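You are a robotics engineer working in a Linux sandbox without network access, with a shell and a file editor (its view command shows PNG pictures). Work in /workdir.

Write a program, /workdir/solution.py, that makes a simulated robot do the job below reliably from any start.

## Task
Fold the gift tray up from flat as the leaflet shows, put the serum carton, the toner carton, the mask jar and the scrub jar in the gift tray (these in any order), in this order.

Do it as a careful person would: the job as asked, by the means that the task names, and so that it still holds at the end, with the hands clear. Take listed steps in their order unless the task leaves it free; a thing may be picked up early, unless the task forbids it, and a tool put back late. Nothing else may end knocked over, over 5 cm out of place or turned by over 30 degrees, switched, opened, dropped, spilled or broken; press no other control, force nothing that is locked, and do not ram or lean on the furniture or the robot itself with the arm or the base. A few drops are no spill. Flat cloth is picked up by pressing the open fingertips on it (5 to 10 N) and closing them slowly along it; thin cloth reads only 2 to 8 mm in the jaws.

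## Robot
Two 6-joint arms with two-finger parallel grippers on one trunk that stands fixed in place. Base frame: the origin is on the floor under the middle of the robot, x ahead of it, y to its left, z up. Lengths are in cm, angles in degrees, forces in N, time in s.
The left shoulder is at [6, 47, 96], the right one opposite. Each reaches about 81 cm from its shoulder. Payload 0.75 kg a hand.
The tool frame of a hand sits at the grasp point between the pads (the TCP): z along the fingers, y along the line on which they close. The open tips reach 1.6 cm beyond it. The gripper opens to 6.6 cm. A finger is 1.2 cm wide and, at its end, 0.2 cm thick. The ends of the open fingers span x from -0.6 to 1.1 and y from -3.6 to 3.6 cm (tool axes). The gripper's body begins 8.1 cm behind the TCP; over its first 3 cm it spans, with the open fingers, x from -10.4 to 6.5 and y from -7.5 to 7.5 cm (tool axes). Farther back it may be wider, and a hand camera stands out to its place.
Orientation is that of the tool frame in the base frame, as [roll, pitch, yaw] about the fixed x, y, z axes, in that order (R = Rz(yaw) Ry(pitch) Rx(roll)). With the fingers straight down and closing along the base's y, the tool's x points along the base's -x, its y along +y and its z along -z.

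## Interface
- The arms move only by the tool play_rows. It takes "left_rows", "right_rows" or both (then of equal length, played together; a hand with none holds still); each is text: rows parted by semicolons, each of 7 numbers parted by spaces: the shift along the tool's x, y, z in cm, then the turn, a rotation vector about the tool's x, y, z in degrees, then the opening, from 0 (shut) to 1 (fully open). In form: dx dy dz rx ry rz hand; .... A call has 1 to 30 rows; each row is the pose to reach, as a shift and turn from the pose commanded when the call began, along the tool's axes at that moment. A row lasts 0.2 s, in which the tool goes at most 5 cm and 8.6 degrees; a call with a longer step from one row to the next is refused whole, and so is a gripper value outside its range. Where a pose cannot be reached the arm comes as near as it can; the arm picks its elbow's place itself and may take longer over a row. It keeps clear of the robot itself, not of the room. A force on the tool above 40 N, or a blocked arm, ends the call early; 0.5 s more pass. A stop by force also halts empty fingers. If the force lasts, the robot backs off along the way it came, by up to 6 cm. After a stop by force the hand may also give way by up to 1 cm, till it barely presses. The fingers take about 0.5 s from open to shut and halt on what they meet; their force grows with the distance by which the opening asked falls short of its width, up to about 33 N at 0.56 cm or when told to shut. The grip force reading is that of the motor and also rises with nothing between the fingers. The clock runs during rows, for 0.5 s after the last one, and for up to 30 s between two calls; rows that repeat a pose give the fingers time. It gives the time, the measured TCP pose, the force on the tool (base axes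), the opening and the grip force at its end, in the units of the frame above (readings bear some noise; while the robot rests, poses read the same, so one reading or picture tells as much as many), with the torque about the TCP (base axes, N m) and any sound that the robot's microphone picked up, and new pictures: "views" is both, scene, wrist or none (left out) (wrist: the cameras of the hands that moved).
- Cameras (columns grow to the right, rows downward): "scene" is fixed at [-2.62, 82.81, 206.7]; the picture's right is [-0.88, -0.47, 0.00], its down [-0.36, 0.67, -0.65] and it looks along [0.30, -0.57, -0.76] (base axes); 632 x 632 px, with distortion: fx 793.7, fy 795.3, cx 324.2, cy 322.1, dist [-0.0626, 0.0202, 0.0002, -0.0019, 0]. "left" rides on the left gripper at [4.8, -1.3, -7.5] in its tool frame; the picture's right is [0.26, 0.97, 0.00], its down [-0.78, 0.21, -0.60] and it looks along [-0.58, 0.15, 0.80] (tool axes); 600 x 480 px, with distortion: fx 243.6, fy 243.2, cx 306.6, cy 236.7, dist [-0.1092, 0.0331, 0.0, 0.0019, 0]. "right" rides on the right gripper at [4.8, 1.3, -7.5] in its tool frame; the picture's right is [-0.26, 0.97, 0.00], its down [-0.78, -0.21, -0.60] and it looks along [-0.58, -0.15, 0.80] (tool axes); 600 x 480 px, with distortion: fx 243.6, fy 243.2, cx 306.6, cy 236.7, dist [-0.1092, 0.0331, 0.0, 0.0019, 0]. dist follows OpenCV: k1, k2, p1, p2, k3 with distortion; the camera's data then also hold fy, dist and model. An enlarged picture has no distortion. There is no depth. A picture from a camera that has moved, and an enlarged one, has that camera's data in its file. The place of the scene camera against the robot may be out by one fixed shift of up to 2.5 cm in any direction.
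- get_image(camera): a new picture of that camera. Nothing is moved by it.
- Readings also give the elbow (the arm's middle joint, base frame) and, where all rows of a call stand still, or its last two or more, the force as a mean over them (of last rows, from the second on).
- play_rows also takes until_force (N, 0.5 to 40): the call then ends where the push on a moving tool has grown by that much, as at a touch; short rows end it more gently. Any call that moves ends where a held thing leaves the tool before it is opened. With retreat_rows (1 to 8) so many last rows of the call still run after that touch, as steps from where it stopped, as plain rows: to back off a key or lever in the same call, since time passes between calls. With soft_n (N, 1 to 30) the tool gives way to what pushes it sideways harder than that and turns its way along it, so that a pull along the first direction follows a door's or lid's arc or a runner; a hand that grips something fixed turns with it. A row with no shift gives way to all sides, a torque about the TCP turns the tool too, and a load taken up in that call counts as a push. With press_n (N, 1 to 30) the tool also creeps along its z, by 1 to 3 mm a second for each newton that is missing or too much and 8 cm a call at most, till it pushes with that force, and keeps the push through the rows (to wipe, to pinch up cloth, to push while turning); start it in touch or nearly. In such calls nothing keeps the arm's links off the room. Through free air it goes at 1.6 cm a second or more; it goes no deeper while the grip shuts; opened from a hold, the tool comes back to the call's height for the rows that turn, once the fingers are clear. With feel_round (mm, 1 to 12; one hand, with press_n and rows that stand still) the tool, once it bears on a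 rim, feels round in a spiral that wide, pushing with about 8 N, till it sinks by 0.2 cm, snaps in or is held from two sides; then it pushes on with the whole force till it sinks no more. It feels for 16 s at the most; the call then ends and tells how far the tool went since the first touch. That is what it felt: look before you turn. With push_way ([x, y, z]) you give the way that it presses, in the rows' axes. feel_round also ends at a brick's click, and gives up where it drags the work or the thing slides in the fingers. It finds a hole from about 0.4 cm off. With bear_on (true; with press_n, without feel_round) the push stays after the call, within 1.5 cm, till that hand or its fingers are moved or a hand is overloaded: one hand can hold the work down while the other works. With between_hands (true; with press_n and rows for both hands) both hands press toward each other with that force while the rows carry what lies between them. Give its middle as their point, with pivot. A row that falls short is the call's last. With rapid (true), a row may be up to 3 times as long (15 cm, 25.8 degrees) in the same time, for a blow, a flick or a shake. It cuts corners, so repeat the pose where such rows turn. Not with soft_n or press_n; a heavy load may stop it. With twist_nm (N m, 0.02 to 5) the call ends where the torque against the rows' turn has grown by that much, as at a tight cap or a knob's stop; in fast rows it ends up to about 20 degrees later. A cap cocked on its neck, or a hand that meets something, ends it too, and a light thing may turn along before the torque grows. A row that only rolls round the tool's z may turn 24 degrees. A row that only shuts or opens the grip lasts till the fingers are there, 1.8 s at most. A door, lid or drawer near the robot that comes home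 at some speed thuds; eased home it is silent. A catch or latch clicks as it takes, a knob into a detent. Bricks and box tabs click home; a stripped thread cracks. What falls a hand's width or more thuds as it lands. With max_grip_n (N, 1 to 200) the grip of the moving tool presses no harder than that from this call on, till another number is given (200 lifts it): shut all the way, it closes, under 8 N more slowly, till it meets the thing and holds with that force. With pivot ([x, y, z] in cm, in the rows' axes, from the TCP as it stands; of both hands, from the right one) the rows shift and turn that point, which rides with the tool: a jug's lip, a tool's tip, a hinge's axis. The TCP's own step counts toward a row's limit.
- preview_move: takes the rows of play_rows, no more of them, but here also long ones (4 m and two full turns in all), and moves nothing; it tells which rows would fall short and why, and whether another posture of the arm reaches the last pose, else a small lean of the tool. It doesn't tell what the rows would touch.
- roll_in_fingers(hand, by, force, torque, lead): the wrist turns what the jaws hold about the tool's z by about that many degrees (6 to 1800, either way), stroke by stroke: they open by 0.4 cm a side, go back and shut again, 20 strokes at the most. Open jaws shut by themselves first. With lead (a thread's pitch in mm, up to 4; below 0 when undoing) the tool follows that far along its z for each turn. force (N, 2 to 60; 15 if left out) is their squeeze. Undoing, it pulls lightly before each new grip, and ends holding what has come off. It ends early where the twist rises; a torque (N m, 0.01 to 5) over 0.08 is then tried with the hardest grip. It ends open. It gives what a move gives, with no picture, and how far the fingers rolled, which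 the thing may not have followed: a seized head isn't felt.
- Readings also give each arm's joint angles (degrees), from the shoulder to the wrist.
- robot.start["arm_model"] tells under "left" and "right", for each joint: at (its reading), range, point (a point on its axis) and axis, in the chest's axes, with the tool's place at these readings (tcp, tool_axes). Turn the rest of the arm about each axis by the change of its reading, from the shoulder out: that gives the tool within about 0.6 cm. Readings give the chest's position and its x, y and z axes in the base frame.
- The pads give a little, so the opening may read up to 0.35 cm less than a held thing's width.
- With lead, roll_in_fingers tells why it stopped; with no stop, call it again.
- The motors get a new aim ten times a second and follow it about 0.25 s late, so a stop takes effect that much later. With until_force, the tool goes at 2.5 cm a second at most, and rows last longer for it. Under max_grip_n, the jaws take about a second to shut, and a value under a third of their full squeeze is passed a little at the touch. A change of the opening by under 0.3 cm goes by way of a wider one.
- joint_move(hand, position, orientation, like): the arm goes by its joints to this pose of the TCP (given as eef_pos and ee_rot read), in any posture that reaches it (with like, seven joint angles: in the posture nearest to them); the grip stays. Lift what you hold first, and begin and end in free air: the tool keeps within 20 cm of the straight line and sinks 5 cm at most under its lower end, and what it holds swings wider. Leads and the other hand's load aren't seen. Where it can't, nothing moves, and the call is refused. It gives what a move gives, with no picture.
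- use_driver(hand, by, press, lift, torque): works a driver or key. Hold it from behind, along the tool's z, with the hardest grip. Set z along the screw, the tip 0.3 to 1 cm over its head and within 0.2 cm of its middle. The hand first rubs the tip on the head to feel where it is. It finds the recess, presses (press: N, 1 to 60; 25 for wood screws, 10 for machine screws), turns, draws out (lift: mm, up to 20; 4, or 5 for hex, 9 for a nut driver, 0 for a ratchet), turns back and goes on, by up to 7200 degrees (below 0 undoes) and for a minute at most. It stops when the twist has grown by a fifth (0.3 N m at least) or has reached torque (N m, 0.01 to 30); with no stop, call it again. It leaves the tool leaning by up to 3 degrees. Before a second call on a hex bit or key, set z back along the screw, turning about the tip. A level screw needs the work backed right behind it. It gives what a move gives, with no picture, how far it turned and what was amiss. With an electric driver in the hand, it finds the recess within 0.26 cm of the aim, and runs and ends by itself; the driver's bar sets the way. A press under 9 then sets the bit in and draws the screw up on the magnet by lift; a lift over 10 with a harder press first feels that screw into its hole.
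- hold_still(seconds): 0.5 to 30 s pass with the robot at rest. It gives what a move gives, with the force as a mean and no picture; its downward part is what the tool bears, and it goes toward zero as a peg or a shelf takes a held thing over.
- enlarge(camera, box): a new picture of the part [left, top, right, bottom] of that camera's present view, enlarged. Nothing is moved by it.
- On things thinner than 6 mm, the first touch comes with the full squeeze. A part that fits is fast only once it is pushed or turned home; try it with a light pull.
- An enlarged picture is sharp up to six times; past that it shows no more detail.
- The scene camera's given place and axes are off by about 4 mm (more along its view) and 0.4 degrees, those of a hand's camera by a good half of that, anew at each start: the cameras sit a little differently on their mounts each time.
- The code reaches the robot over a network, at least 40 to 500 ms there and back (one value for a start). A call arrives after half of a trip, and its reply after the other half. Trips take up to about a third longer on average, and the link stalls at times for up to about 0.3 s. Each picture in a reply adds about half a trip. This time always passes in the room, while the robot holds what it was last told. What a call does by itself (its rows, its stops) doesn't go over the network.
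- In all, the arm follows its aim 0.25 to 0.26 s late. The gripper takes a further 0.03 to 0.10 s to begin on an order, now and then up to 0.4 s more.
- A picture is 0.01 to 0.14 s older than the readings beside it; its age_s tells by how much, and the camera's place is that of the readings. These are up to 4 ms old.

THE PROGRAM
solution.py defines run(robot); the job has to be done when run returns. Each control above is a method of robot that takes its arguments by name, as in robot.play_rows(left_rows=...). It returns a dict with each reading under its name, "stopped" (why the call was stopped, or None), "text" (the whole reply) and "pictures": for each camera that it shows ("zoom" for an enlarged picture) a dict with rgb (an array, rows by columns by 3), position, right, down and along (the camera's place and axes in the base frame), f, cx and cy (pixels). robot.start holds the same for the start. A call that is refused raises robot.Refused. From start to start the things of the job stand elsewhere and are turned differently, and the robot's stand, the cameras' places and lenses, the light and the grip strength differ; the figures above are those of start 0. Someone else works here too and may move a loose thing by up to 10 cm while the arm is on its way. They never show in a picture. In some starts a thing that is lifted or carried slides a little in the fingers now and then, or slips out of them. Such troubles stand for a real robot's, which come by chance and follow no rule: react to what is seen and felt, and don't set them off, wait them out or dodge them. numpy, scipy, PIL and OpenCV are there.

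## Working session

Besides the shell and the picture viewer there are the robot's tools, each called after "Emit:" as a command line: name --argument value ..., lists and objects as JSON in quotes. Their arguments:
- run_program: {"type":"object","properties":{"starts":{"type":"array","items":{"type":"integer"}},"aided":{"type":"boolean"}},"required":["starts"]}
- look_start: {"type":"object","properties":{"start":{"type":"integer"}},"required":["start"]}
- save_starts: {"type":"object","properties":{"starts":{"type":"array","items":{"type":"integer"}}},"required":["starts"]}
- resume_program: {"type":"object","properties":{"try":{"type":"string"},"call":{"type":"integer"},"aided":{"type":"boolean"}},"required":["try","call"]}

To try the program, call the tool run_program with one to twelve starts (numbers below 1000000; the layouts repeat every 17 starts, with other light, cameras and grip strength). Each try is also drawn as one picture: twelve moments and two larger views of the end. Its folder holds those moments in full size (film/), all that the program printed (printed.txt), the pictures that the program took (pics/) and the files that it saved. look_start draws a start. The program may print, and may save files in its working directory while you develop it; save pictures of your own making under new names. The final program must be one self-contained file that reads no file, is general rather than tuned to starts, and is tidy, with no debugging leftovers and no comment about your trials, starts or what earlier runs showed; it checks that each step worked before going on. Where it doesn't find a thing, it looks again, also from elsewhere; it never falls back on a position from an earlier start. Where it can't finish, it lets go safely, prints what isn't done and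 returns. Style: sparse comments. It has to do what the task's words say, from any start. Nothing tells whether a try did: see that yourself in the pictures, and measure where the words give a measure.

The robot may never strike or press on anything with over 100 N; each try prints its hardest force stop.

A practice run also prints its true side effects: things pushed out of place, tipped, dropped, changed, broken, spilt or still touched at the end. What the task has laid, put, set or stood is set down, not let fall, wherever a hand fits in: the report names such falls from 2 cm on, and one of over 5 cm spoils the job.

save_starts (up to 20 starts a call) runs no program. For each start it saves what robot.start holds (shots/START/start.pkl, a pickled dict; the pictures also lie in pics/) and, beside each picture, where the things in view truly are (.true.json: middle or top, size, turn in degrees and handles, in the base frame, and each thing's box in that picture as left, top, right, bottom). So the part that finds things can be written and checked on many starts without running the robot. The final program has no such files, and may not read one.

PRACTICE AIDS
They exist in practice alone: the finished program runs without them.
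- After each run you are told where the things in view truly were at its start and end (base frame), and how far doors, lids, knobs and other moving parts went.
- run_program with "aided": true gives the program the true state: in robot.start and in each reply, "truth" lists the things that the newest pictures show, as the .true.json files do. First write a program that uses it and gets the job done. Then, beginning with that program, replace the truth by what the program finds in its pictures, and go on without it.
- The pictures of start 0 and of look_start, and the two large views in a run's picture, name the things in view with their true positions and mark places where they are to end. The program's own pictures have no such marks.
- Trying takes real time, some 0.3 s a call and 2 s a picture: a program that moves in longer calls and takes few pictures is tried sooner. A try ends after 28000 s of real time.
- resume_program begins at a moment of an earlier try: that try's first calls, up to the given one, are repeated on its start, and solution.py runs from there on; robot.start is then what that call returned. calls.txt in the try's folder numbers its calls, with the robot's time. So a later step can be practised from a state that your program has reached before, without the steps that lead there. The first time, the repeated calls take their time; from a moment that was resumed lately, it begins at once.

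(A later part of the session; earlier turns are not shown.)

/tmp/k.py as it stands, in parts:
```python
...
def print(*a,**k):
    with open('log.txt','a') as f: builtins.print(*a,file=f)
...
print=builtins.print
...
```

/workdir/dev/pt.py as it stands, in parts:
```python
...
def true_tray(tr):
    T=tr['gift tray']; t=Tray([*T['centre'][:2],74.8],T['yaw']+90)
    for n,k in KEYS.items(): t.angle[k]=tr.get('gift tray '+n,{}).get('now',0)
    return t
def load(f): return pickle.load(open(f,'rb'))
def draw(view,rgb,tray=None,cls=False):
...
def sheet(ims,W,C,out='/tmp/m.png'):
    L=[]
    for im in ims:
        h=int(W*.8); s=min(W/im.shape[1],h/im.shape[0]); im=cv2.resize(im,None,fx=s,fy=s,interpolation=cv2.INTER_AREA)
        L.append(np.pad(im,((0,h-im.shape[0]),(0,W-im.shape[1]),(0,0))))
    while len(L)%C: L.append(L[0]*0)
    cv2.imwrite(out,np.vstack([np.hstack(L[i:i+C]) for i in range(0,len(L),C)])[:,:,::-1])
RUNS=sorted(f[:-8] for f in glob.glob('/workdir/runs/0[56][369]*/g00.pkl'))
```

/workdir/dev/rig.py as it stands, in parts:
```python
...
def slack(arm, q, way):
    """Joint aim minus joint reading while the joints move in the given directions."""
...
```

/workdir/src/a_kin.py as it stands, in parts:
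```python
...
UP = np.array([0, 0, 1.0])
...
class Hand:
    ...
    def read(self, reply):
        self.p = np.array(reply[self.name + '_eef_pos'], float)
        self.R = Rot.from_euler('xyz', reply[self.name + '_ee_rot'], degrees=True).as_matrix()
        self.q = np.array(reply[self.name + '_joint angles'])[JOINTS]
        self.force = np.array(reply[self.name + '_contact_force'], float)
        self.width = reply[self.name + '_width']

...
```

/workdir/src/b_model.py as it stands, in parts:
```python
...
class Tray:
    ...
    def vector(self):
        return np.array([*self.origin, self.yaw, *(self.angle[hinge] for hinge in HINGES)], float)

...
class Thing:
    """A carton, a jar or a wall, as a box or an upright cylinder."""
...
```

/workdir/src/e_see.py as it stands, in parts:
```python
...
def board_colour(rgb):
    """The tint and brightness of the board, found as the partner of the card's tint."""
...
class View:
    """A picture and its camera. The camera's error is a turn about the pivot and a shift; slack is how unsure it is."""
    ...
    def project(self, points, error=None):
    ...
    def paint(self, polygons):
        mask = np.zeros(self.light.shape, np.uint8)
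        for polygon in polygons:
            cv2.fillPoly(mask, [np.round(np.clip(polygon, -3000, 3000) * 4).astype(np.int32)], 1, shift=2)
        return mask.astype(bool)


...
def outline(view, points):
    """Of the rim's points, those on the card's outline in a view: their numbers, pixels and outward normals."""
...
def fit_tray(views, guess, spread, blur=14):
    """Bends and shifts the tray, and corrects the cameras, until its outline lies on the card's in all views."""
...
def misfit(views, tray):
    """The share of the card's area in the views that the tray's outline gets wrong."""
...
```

View /tmp/m.png

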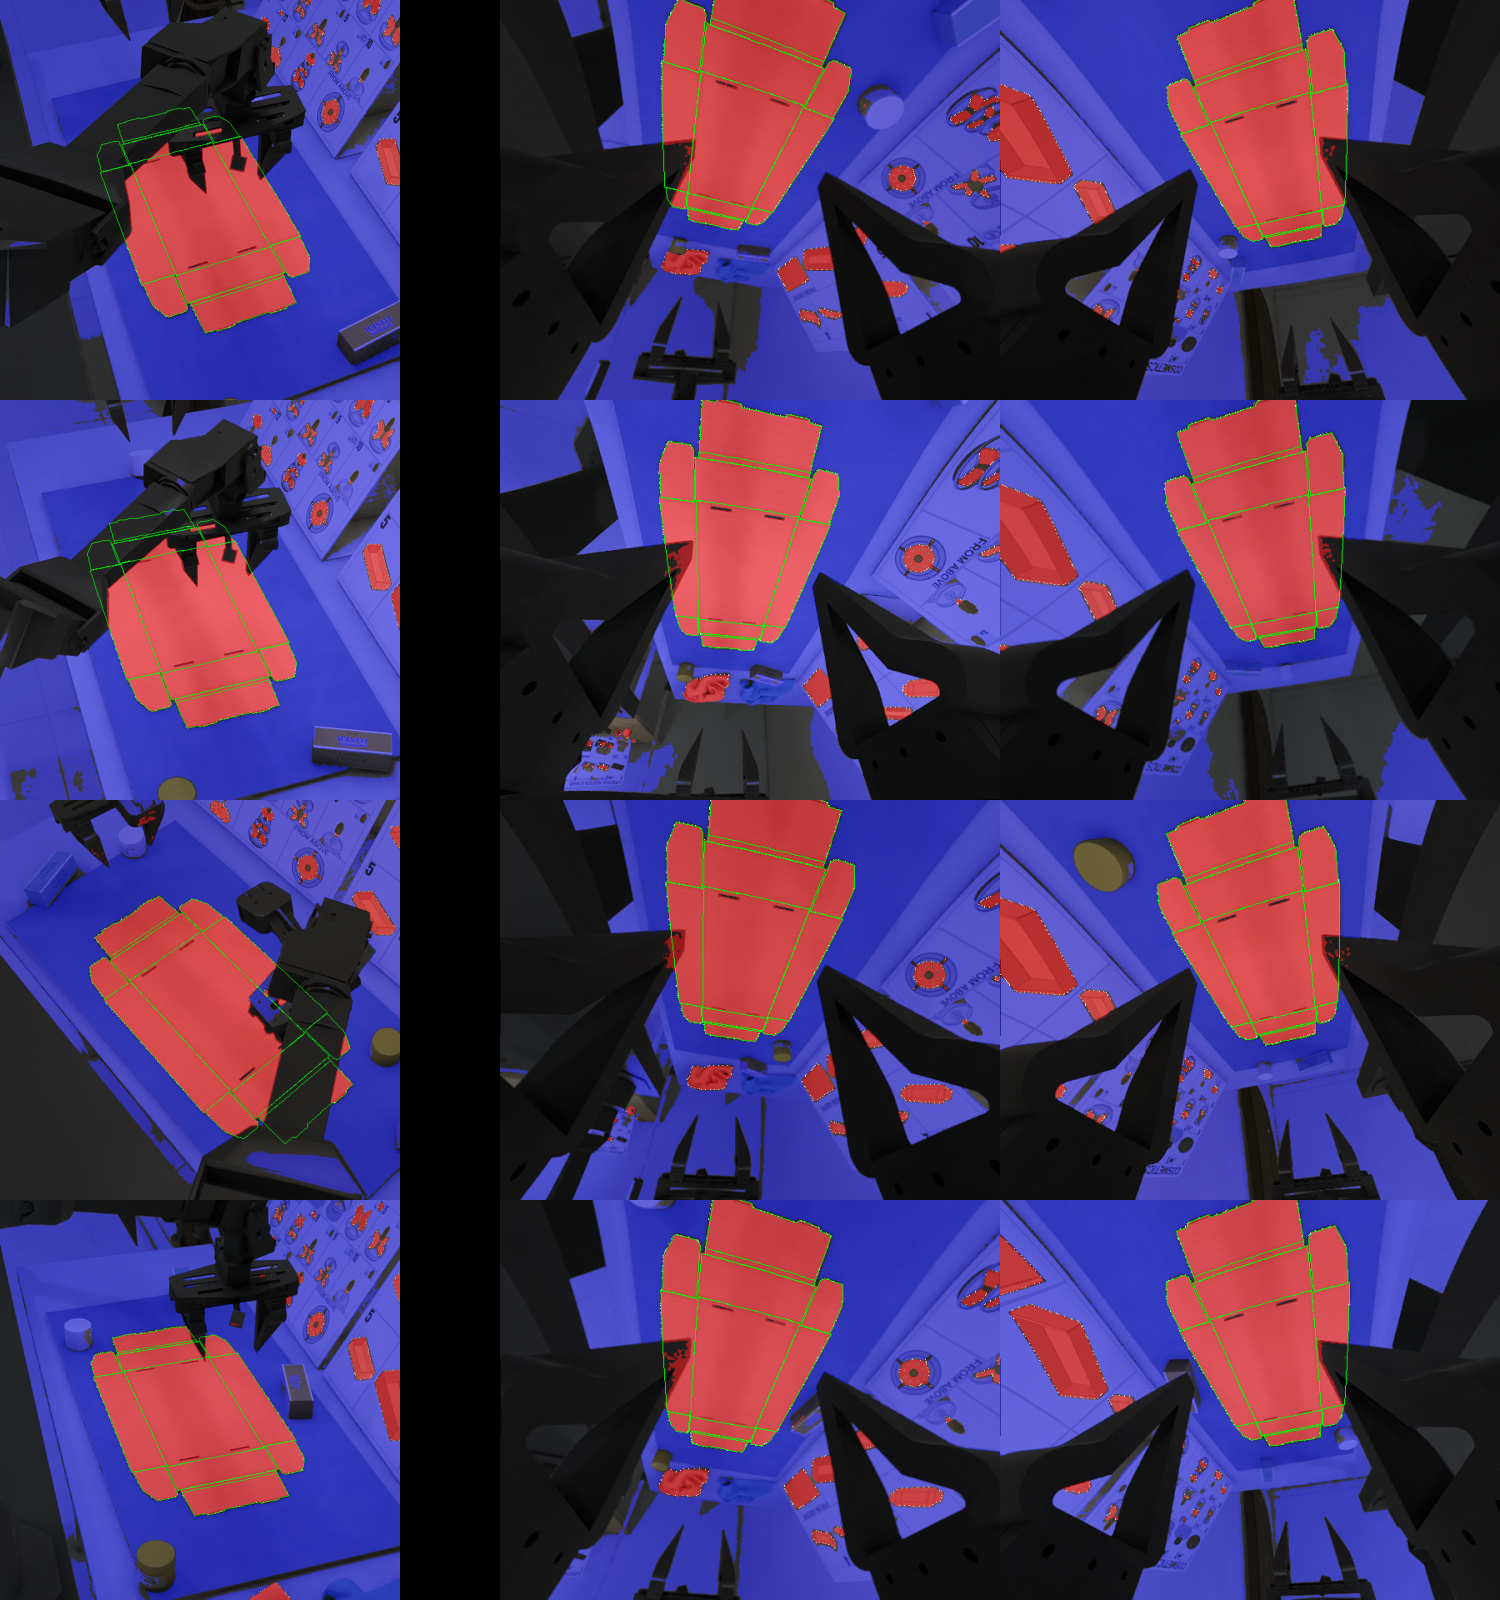

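```bash
cd /workdir; cat > /tmp/t2.py <<'E'
exec(open('/workdir/dev/pt.py').read())
ims=[]
r=[x for x in RUNS if x.endswith(sys.argv[1])][0]
d=load(r+'/g00.pkl'); B={k:board_colour(p['rgb']) for k,p in d['pics'].items()}
E={k:np.zeros(6) for k in B}
for f in sorted(glob.glob(r+'/g*.pkl')):
    d=load(f); T=true_tray(d['truth'])
    V=[View(p,B[k],d['hands'][k][0] if k!='scene' else p['position'],E[k],(0.4,1.5) if k=='scene' else (3,0.6)) for k,p in d['pics'].items()]
    t=fit_tray(V,T,np.r_[.01,.01,.01,.01,[8]*12],25)
    if f.endswith('g00.pkl'): E={k:v.error for k,v in zip(d['pics'],V)}
    print(f[-7:-4],*[v.error for v in V],f'{misfit(V,t):.3f}',(t.vector()-T.vector())[4:].round().astype(int))
    if f[-6:-4] in sys.argv[2:]: ims+=[draw(v,p['rgb'],t,True) for v,p in zip(V,d['pics'].values())]+[np.zeros((9,9,3),np.uint8)]*(3-len(V))
sheet(ims,500,3)
E
python3 /tmp/t2.py 063_start10 07 12 13 17
```

```text
g00 [-0.3  0.2  0.4 -0.2 -0.4 -0.8] [ 1.4 -0.3 -1.4  0.   0.1 -0.1] [ 0.6  2.5 -3.9 -0.2 -0.3  0.1] 0.008 [-1  3  0  0  1  0  0  0  0  1  0 -1]
g01 [-0.3  0.2  0.6  0.1 -0.3 -1. ] [ 1.2  0.2 -1.4 -0.1 -0.1 -0.1] [ 0.9  2.1 -4.3 -0.2 -0.2  0. ] 0.000 [-1  2  0  0  1  0  0  0  0  1  0  0]
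g04 [-0.3  0.2  0.6  0.1 -0.3 -1. ] [ 1.4 -0.3 -1.4  0.   0.1 -0.2] [ 0.7  2.6 -4.  -0.2 -0.4  0. ] 0.007 [-1  2  0  0  0  0  0  0  0  1 -1 -1]
g05 [-0.3  0.2  0.3 -0.2 -0.3 -1. ] [ 1.4 -0.5 -2.1  0.1  0.1 -0.2] [ 0.5  2.9 -4.5 -0.3 -0.3  0.1] 0.011 [1 1 0 0 0 0 0 0 0 0 0 0]
g06 [-0.4  0.2  0.6  0.3 -0.  -1.1] [ 1.5 -0.1 -1.3  0.   0.  -0. ] [ 0.9  2.6 -3.6 -0.1 -0.4  0.1] 0.011 [ 1  3  1  0  1  1 -1  1  1  2  0 -1]
g07 [-0.3  0.2  0.4 -0.1 -0.4 -0.8] [ 1.3 -0.1 -1.6  0.1  0.1  0.1] [ 0.7  2.7 -4.1 -0.2 -0.5  0.2] 0.008 [ 1  1  0  0  0  0  0  1  1  2 -1 -1]
g08 [-0.2  0.2  0.2 -0.2 -0.2 -1. ] [ 1.3 -0.5 -2.1  0.1  0.1  0. ] [ 0.7  2.9 -4.6 -0.2 -0.4  0.2] 0.008 [ 1  1  0  0  0  0  1  0  0  2 -1  0]
g09 [-0.3  0.2  0.5  0.1 -0.2 -1. ] [ 1.5 -0.2 -1.4  0.   0.1  0. ] [ 0.9  2.6 -3.8 -0.2 -0.5  0.1] 0.008 [ 1  1  0  0  1  0  0  0  0  2 -1 -1]
g10 [-0.3  0.2  0.6  0.2 -0.2 -1. ] [ 1.4 -0.2 -1.3  0.   0.1 -0.1] [ 0.7  2.5 -3.7 -0.1 -0.4  0.1] 0.007 [ 2  2  0  0  0  0 -1  1  1  2 -1 -1]
g11 [-0.3  0.2  0.4 -0.  -0.2 -1.1] [ 1.3 -0.4 -1.7  0.1  0.1 -0.1] [ 0.6  2.8 -4.3 -0.2 -0.4  0.1] 0.010 [2 2 0 0 0 0 1 0 0 1 0 0]
g12 [-0.3  0.2  0.4 -0.  -0.2 -1. ] [ 1.3 -0.2 -1.5  0.   0.1 -0.2] [ 0.7  2.8 -3.9 -0.1 -0.4  0. ] 0.008 [ 2  2  0  0  0  2  1  0  0  1 -1 -1]
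g13 [-0.2  0.2  0.3 -0.2 -0.3 -1. ] [ 1.2  2.8 -4.6 -0.2 -0.2  0.2] 0.006 [ 2  1  0  0  0  0 -1  0  0  0  0  0]
g14 [-0.3  0.2  0.5  0.1 -0.2 -1. ] [ 1.2 -0.3 -1.3  0.   0.1 -0.1] [ 0.8  2.4 -3.7 -0.1 -0.4  0.1] 0.000 [ 2  2  0  0  0  1 -1  0  0  2 -1 -1]
g15 [-0.3  0.2  0.6  0.1 -0.2 -0.9] [ 1.4 -0.3 -1.2 -0.   0.1 -0.1] [ 0.8  2.3 -3.6 -0.1 -0.5  0.1] 0.000 [ 2  2  0  0  0  1  0  0  0  2  0 -1]
g16 [-0.3  0.2  0.4 -0.1 -0.2 -1.2] [ 1.1 -0.3 -1.7  0.1  0.1 -0.2] [ 0.6  2.7 -4.3 -0.2 -0.4  0.2] 0.000 [2 2 0 0 0 1 0 0 0 1 0 0]
g17 [-0.8  0.2  0.2  0.1 -2.3 -1.7] [ 1.3 -0.  -1.6 -0.1  0.1 -0.2] 0.114 [ 1  3  0  0  0  0  0  0  0 -4  0  0]
g18 [-0.3  0.2  0.5 -0.1 -0.2 -1. ] [ 1.3 -0.2 -1.5  0.   0.2 -0. ] [ 0.5  2.5 -4.1 -0.2 -0.4  0.1] 0.001 [2 2 0 0 0 0 0 0 0 0 0 0]
g19 [-0.3  0.2  0.4 -0.1 -0.2 -1. ] [ 1.2 -0.2 -1.6  0.   0.2 -0. ] [ 0.6  2.5 -4.  -0.2 -0.4  0.1] 0.001 [ 2  2  0  0  0  0  0  0  0 -1  0  0]
g24 [-0.3  0.2  0.3 -0.1 -0.2 -1.1] [ 1.3 -0.5 -1.9  0.1  0.2 -0. ] [ 0.6  2.7 -4.3 -0.3 -0.5  0.1] 0.164 [2 2 0 0 0 0 0 0 0 0 0 0]
```

View /tmp/m.png

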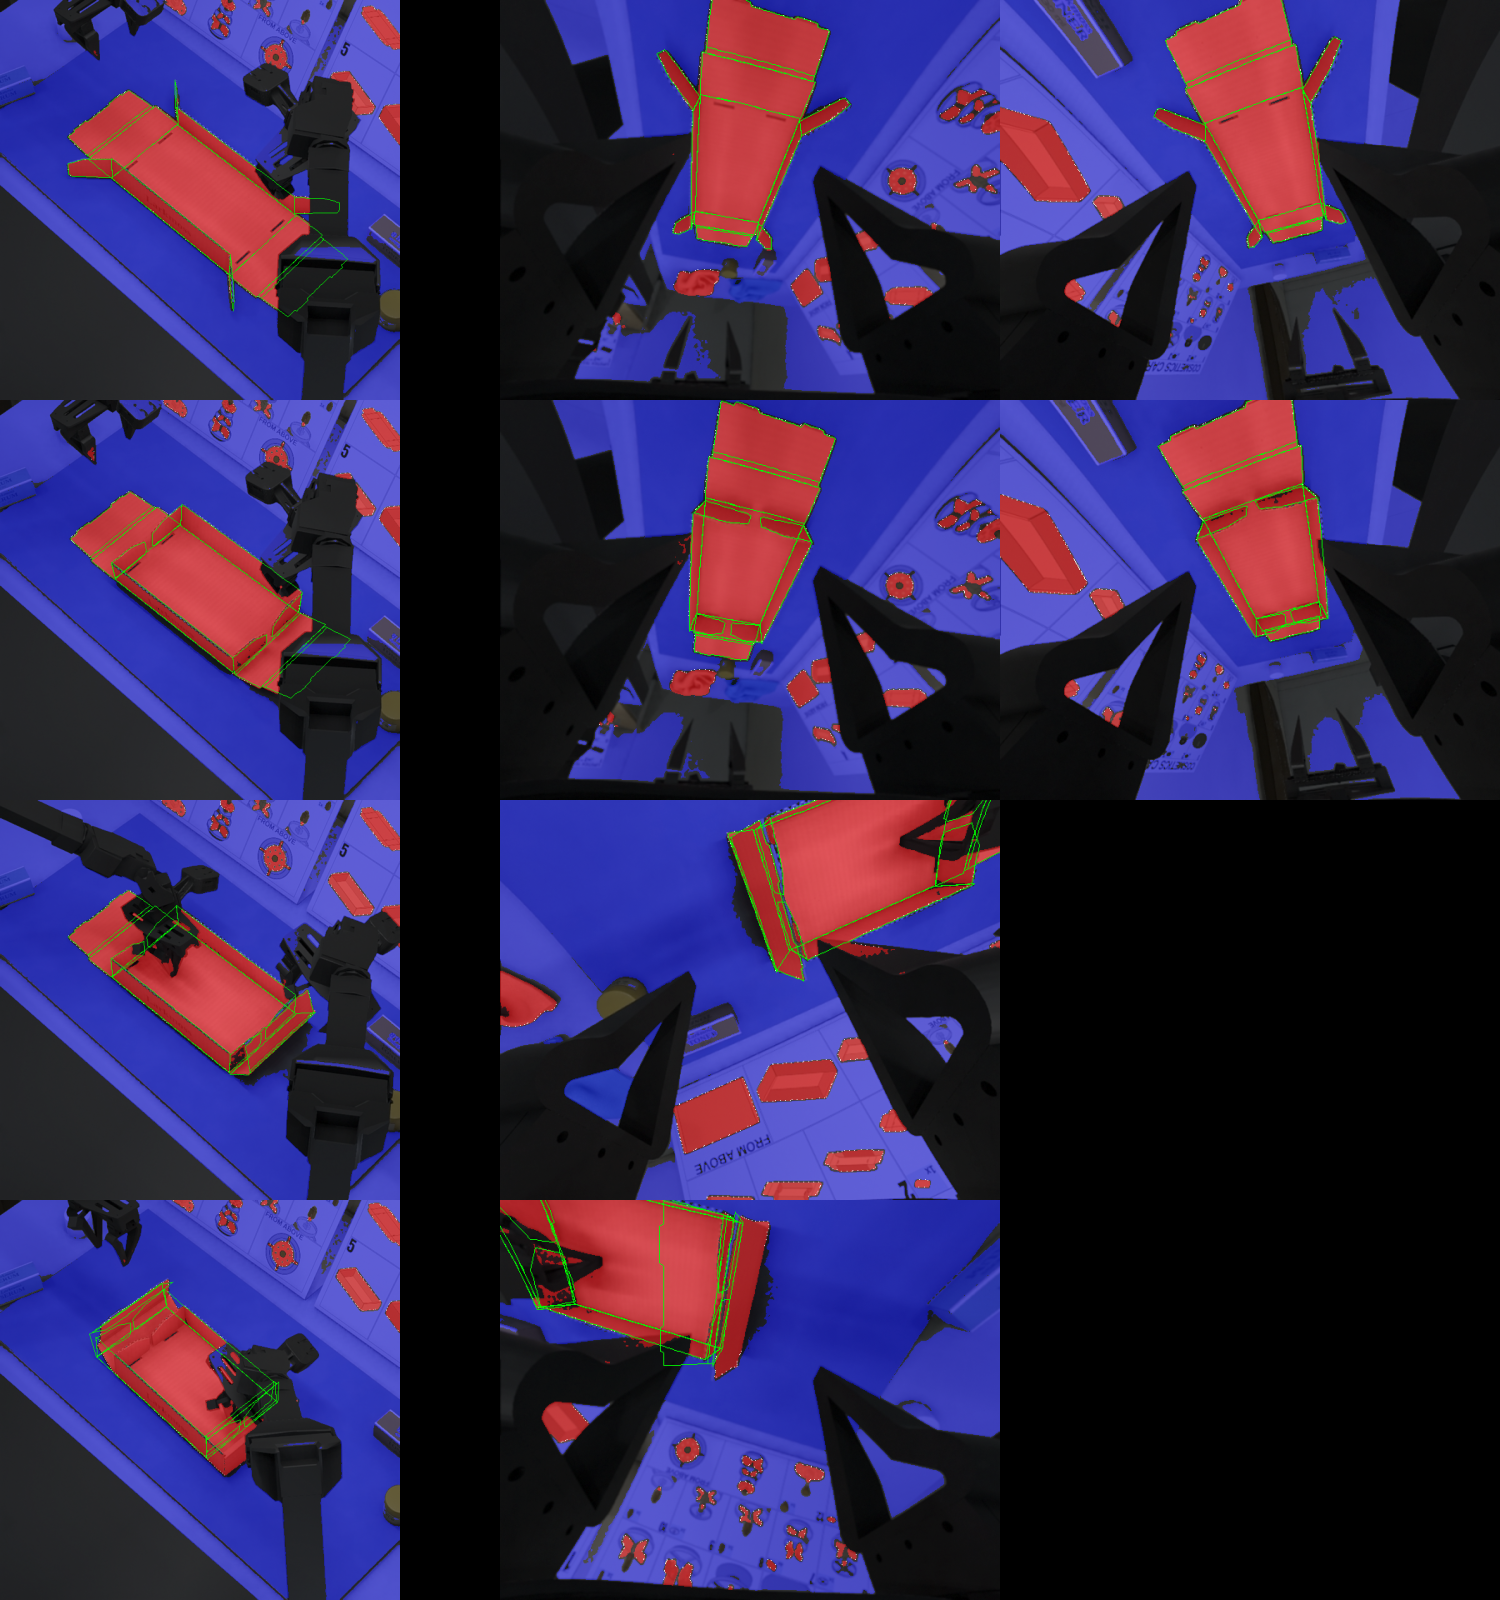

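```bash
cd /workdir; cat >> dev/pt.py <<'E'
NAMES=('serum carton','toner carton','mask jar','scrub jar')
def calibrate(r):
    d=load(r+'/g00.pkl'); B={k:board_colour(p['rgb']) for k,p in d['pics'].items()}
    V=views_of(d,B,{k:np.zeros(6) for k in B})
    fit_tray(V,true_tray(d['truth']),np.r_[.01,.01,.01,.01,[.1]*12],25)
    return B,{k:v.error for k,v in zip(d['pics'],V)}
def views_of(d,B,E,slack=((0.4,1.5),(3,0.6))):
    return [View(p,B[k],d['hands'][k][0] if k!='scene' else p['position'],E[k],slack[k!='scene']) for k,p in d['pics'].items()]
def true_thing(tr,n):
    t=tr[n]; return Thing(n,t['size'],np.array(t['centre']),t['yaw'])
E
cat > /tmp/t3.py <<'E'
exec(open('/workdir/dev/pt.py').read())
np.set_printoptions(precision=2)
S={n:[] for n in NAMES}; ims=[]
for r in RUNS:
    B,E=calibrate(r)
    for f in sorted(glob.glob(r+'/i*.pkl'))+sorted(glob.glob(r+'/g0[01].pkl')):
        d=load(f)
        for v,(k,p) in zip(views_of(d,B,E),d['pics'].items()):
            for n in ([d['name']] if 'name' in d else NAMES):
                if n not in d['truth']: continue
                t=true_thing(d['truth'],n); o=t.centre+(t.outline()-t.centre)*0.7+UP*t.size[2]/2
                m=v.paint([cv2.convexHull(v.project(o).astype(np.float32))[:,0]])
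                if m.sum()>150 and np.percentile(v.light[m],10)>0.5: S[n].append([*np.median(v.tint[m],0),np.median(v.light[m]),'name' in d])
                if 'name' in d and n=='mask jar':
                    im=draw(v,p['rgb']); cv2.polylines(im,[v.project(t.outline()+UP*2).round().astype(np.int32)],True,(0,255,0)); ims.append(im)
for n,s in S.items():
    s=np.array(s); print(n,len(s),s[:,3].sum()); print(np.percentile(s[:,:3],[2,10,50,90,98],axis=0).T)
print(len(ims))
for r in RUNS[:9]:
    d=load(r+'/g01.pkl'); p=d['pics'][1]; ims.append(draw(None,p['rgb']))
sheet(ims[:12],450,4)
E
python3 /tmp/t3.py; ls runs/0[56][369]*/i*.pkl | wc -l
```

```text
serum carton 54 7.0
[[-0.15 -0.14 -0.12 -0.05  0.15]
 [-0.41 -0.41 -0.39 -0.34 -0.18]
 [ 0.59  0.88  1.16  1.36  1.38]]
toner carton 65 13.0
[[ 0.17  0.28  0.31  0.33  0.33]
 [-0.18  0.05  0.08  0.11  0.12]
 [ 0.66  1.06  1.61  1.81  1.85]]
mask jar 39 7.0
[[ 0.18  0.18  0.19  0.19  0.19]
 [-0.24 -0.23 -0.22 -0.21 -0.21]
 [ 1.23  1.48  2.18  2.42  2.55]]
scrub jar 60 15.0
[[ 0.28  0.29  0.31  0.32  0.32]
 [-0.93 -0.93 -0.91 -0.73 -0.59]
 [ 0.9   0.99  1.71  2.08  2.12]]
7
42
```

View /tmp/m.png

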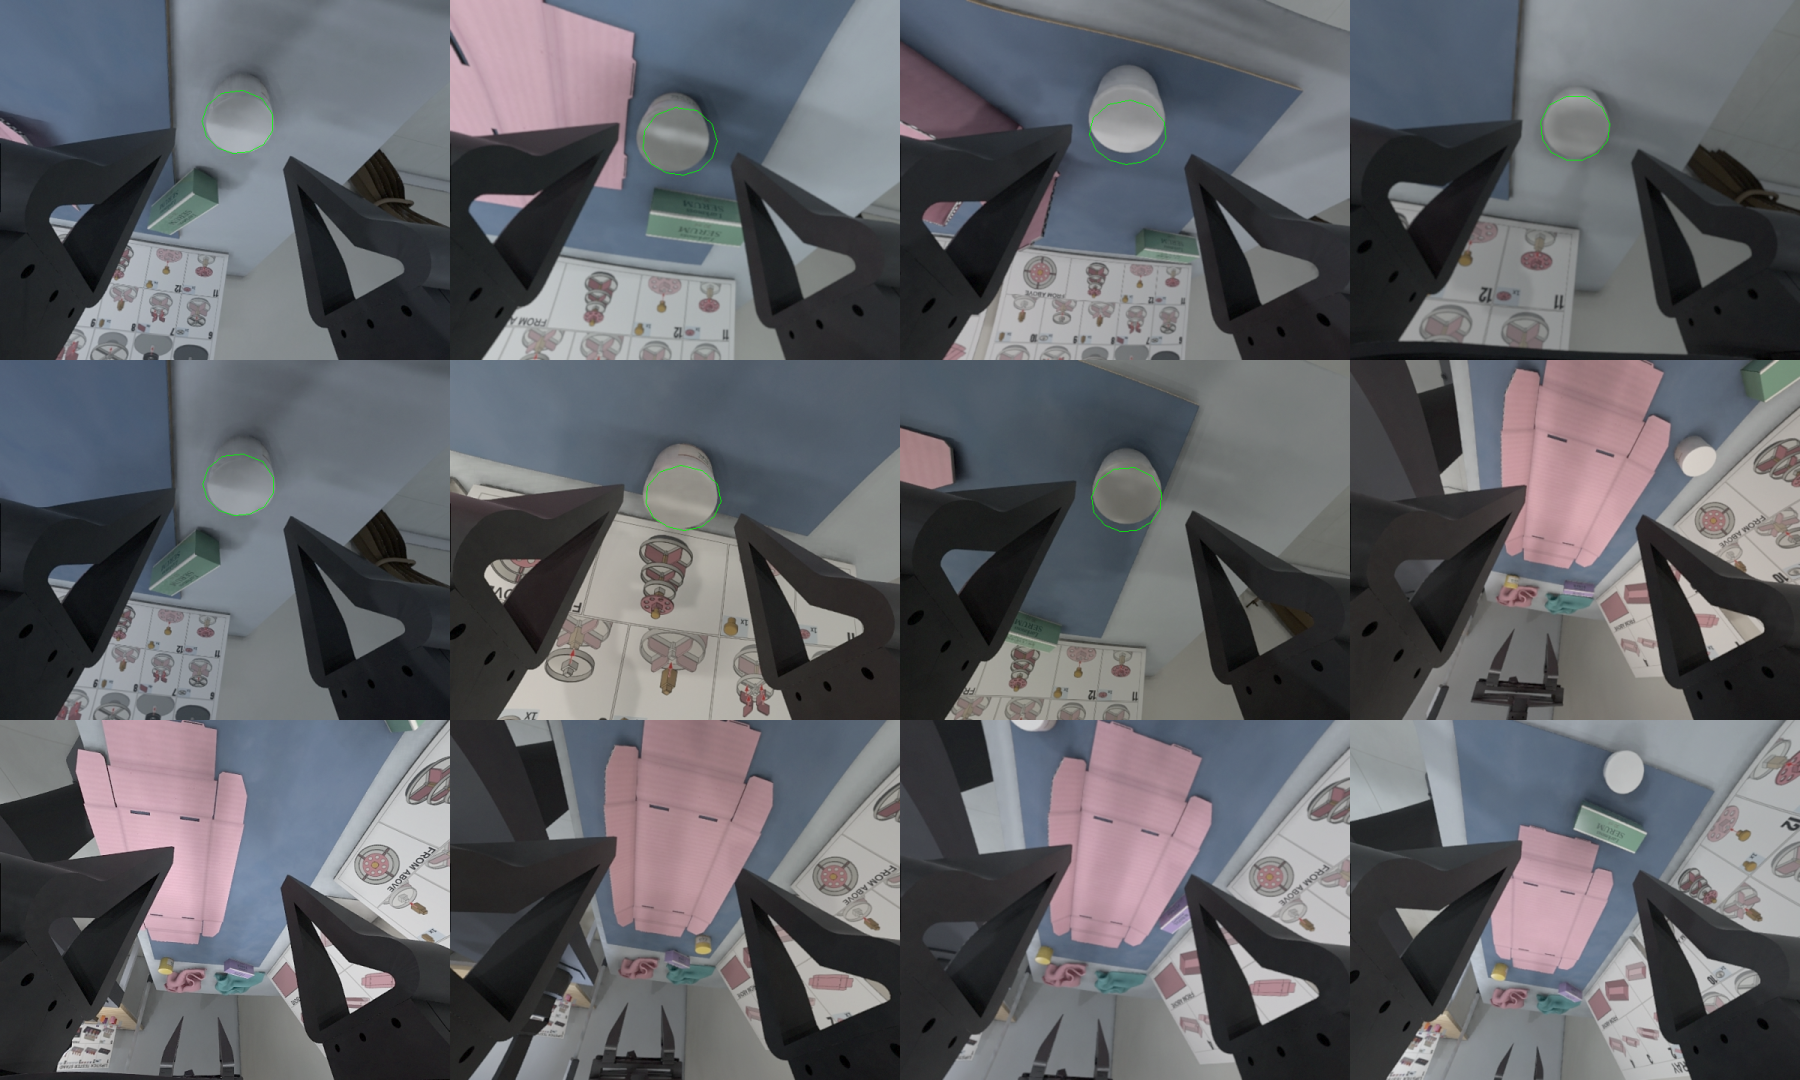

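```bash
cd /workdir; cat > /tmp/t4.py <<'E'
exec(open('/workdir/dev/pt.py').read())
ims=[]
def tv(v):
    t=cv2.GaussianBlur(v.tint,(0,0),1.5); w=(t[...,0]-t[...,1])
    return cv2.applyColorMap(np.clip((w-0.2)/0.3*255,0,255).astype(np.uint8),cv2.COLORMAP_JET)[:,:,::-1]
for r in RUNS:
    B,E=calibrate(r)
    for f in sorted(glob.glob(r+'/i*.pkl')):
        d=load(f)
        if d['name']=='mask jar': ims.append(tv(views_of(d,B,E)[0]))
ims=[ims[i] for i in (0,3,5,6)]
for r in [x for x in RUNS if x[-2:] in('10','t0')][-2:]:
    B,E=calibrate(r); d=load(r+'/g01.pkl'); V=views_of(d,B,E); ims+=[tv(V[0]),tv(V[1])]
for s in (0,10,1,5):
    d=load(f'/workdir/shots/{s}/start.pkl'); p=d['pictures']['scene']
    ims.append(tv(View(p,board_colour(p['rgb']),np.zeros(3),np.zeros(6),(1,1))))
sheet(ims,450,4)
E
python3 /tmp/t4.py
```

```text
(no output)
```

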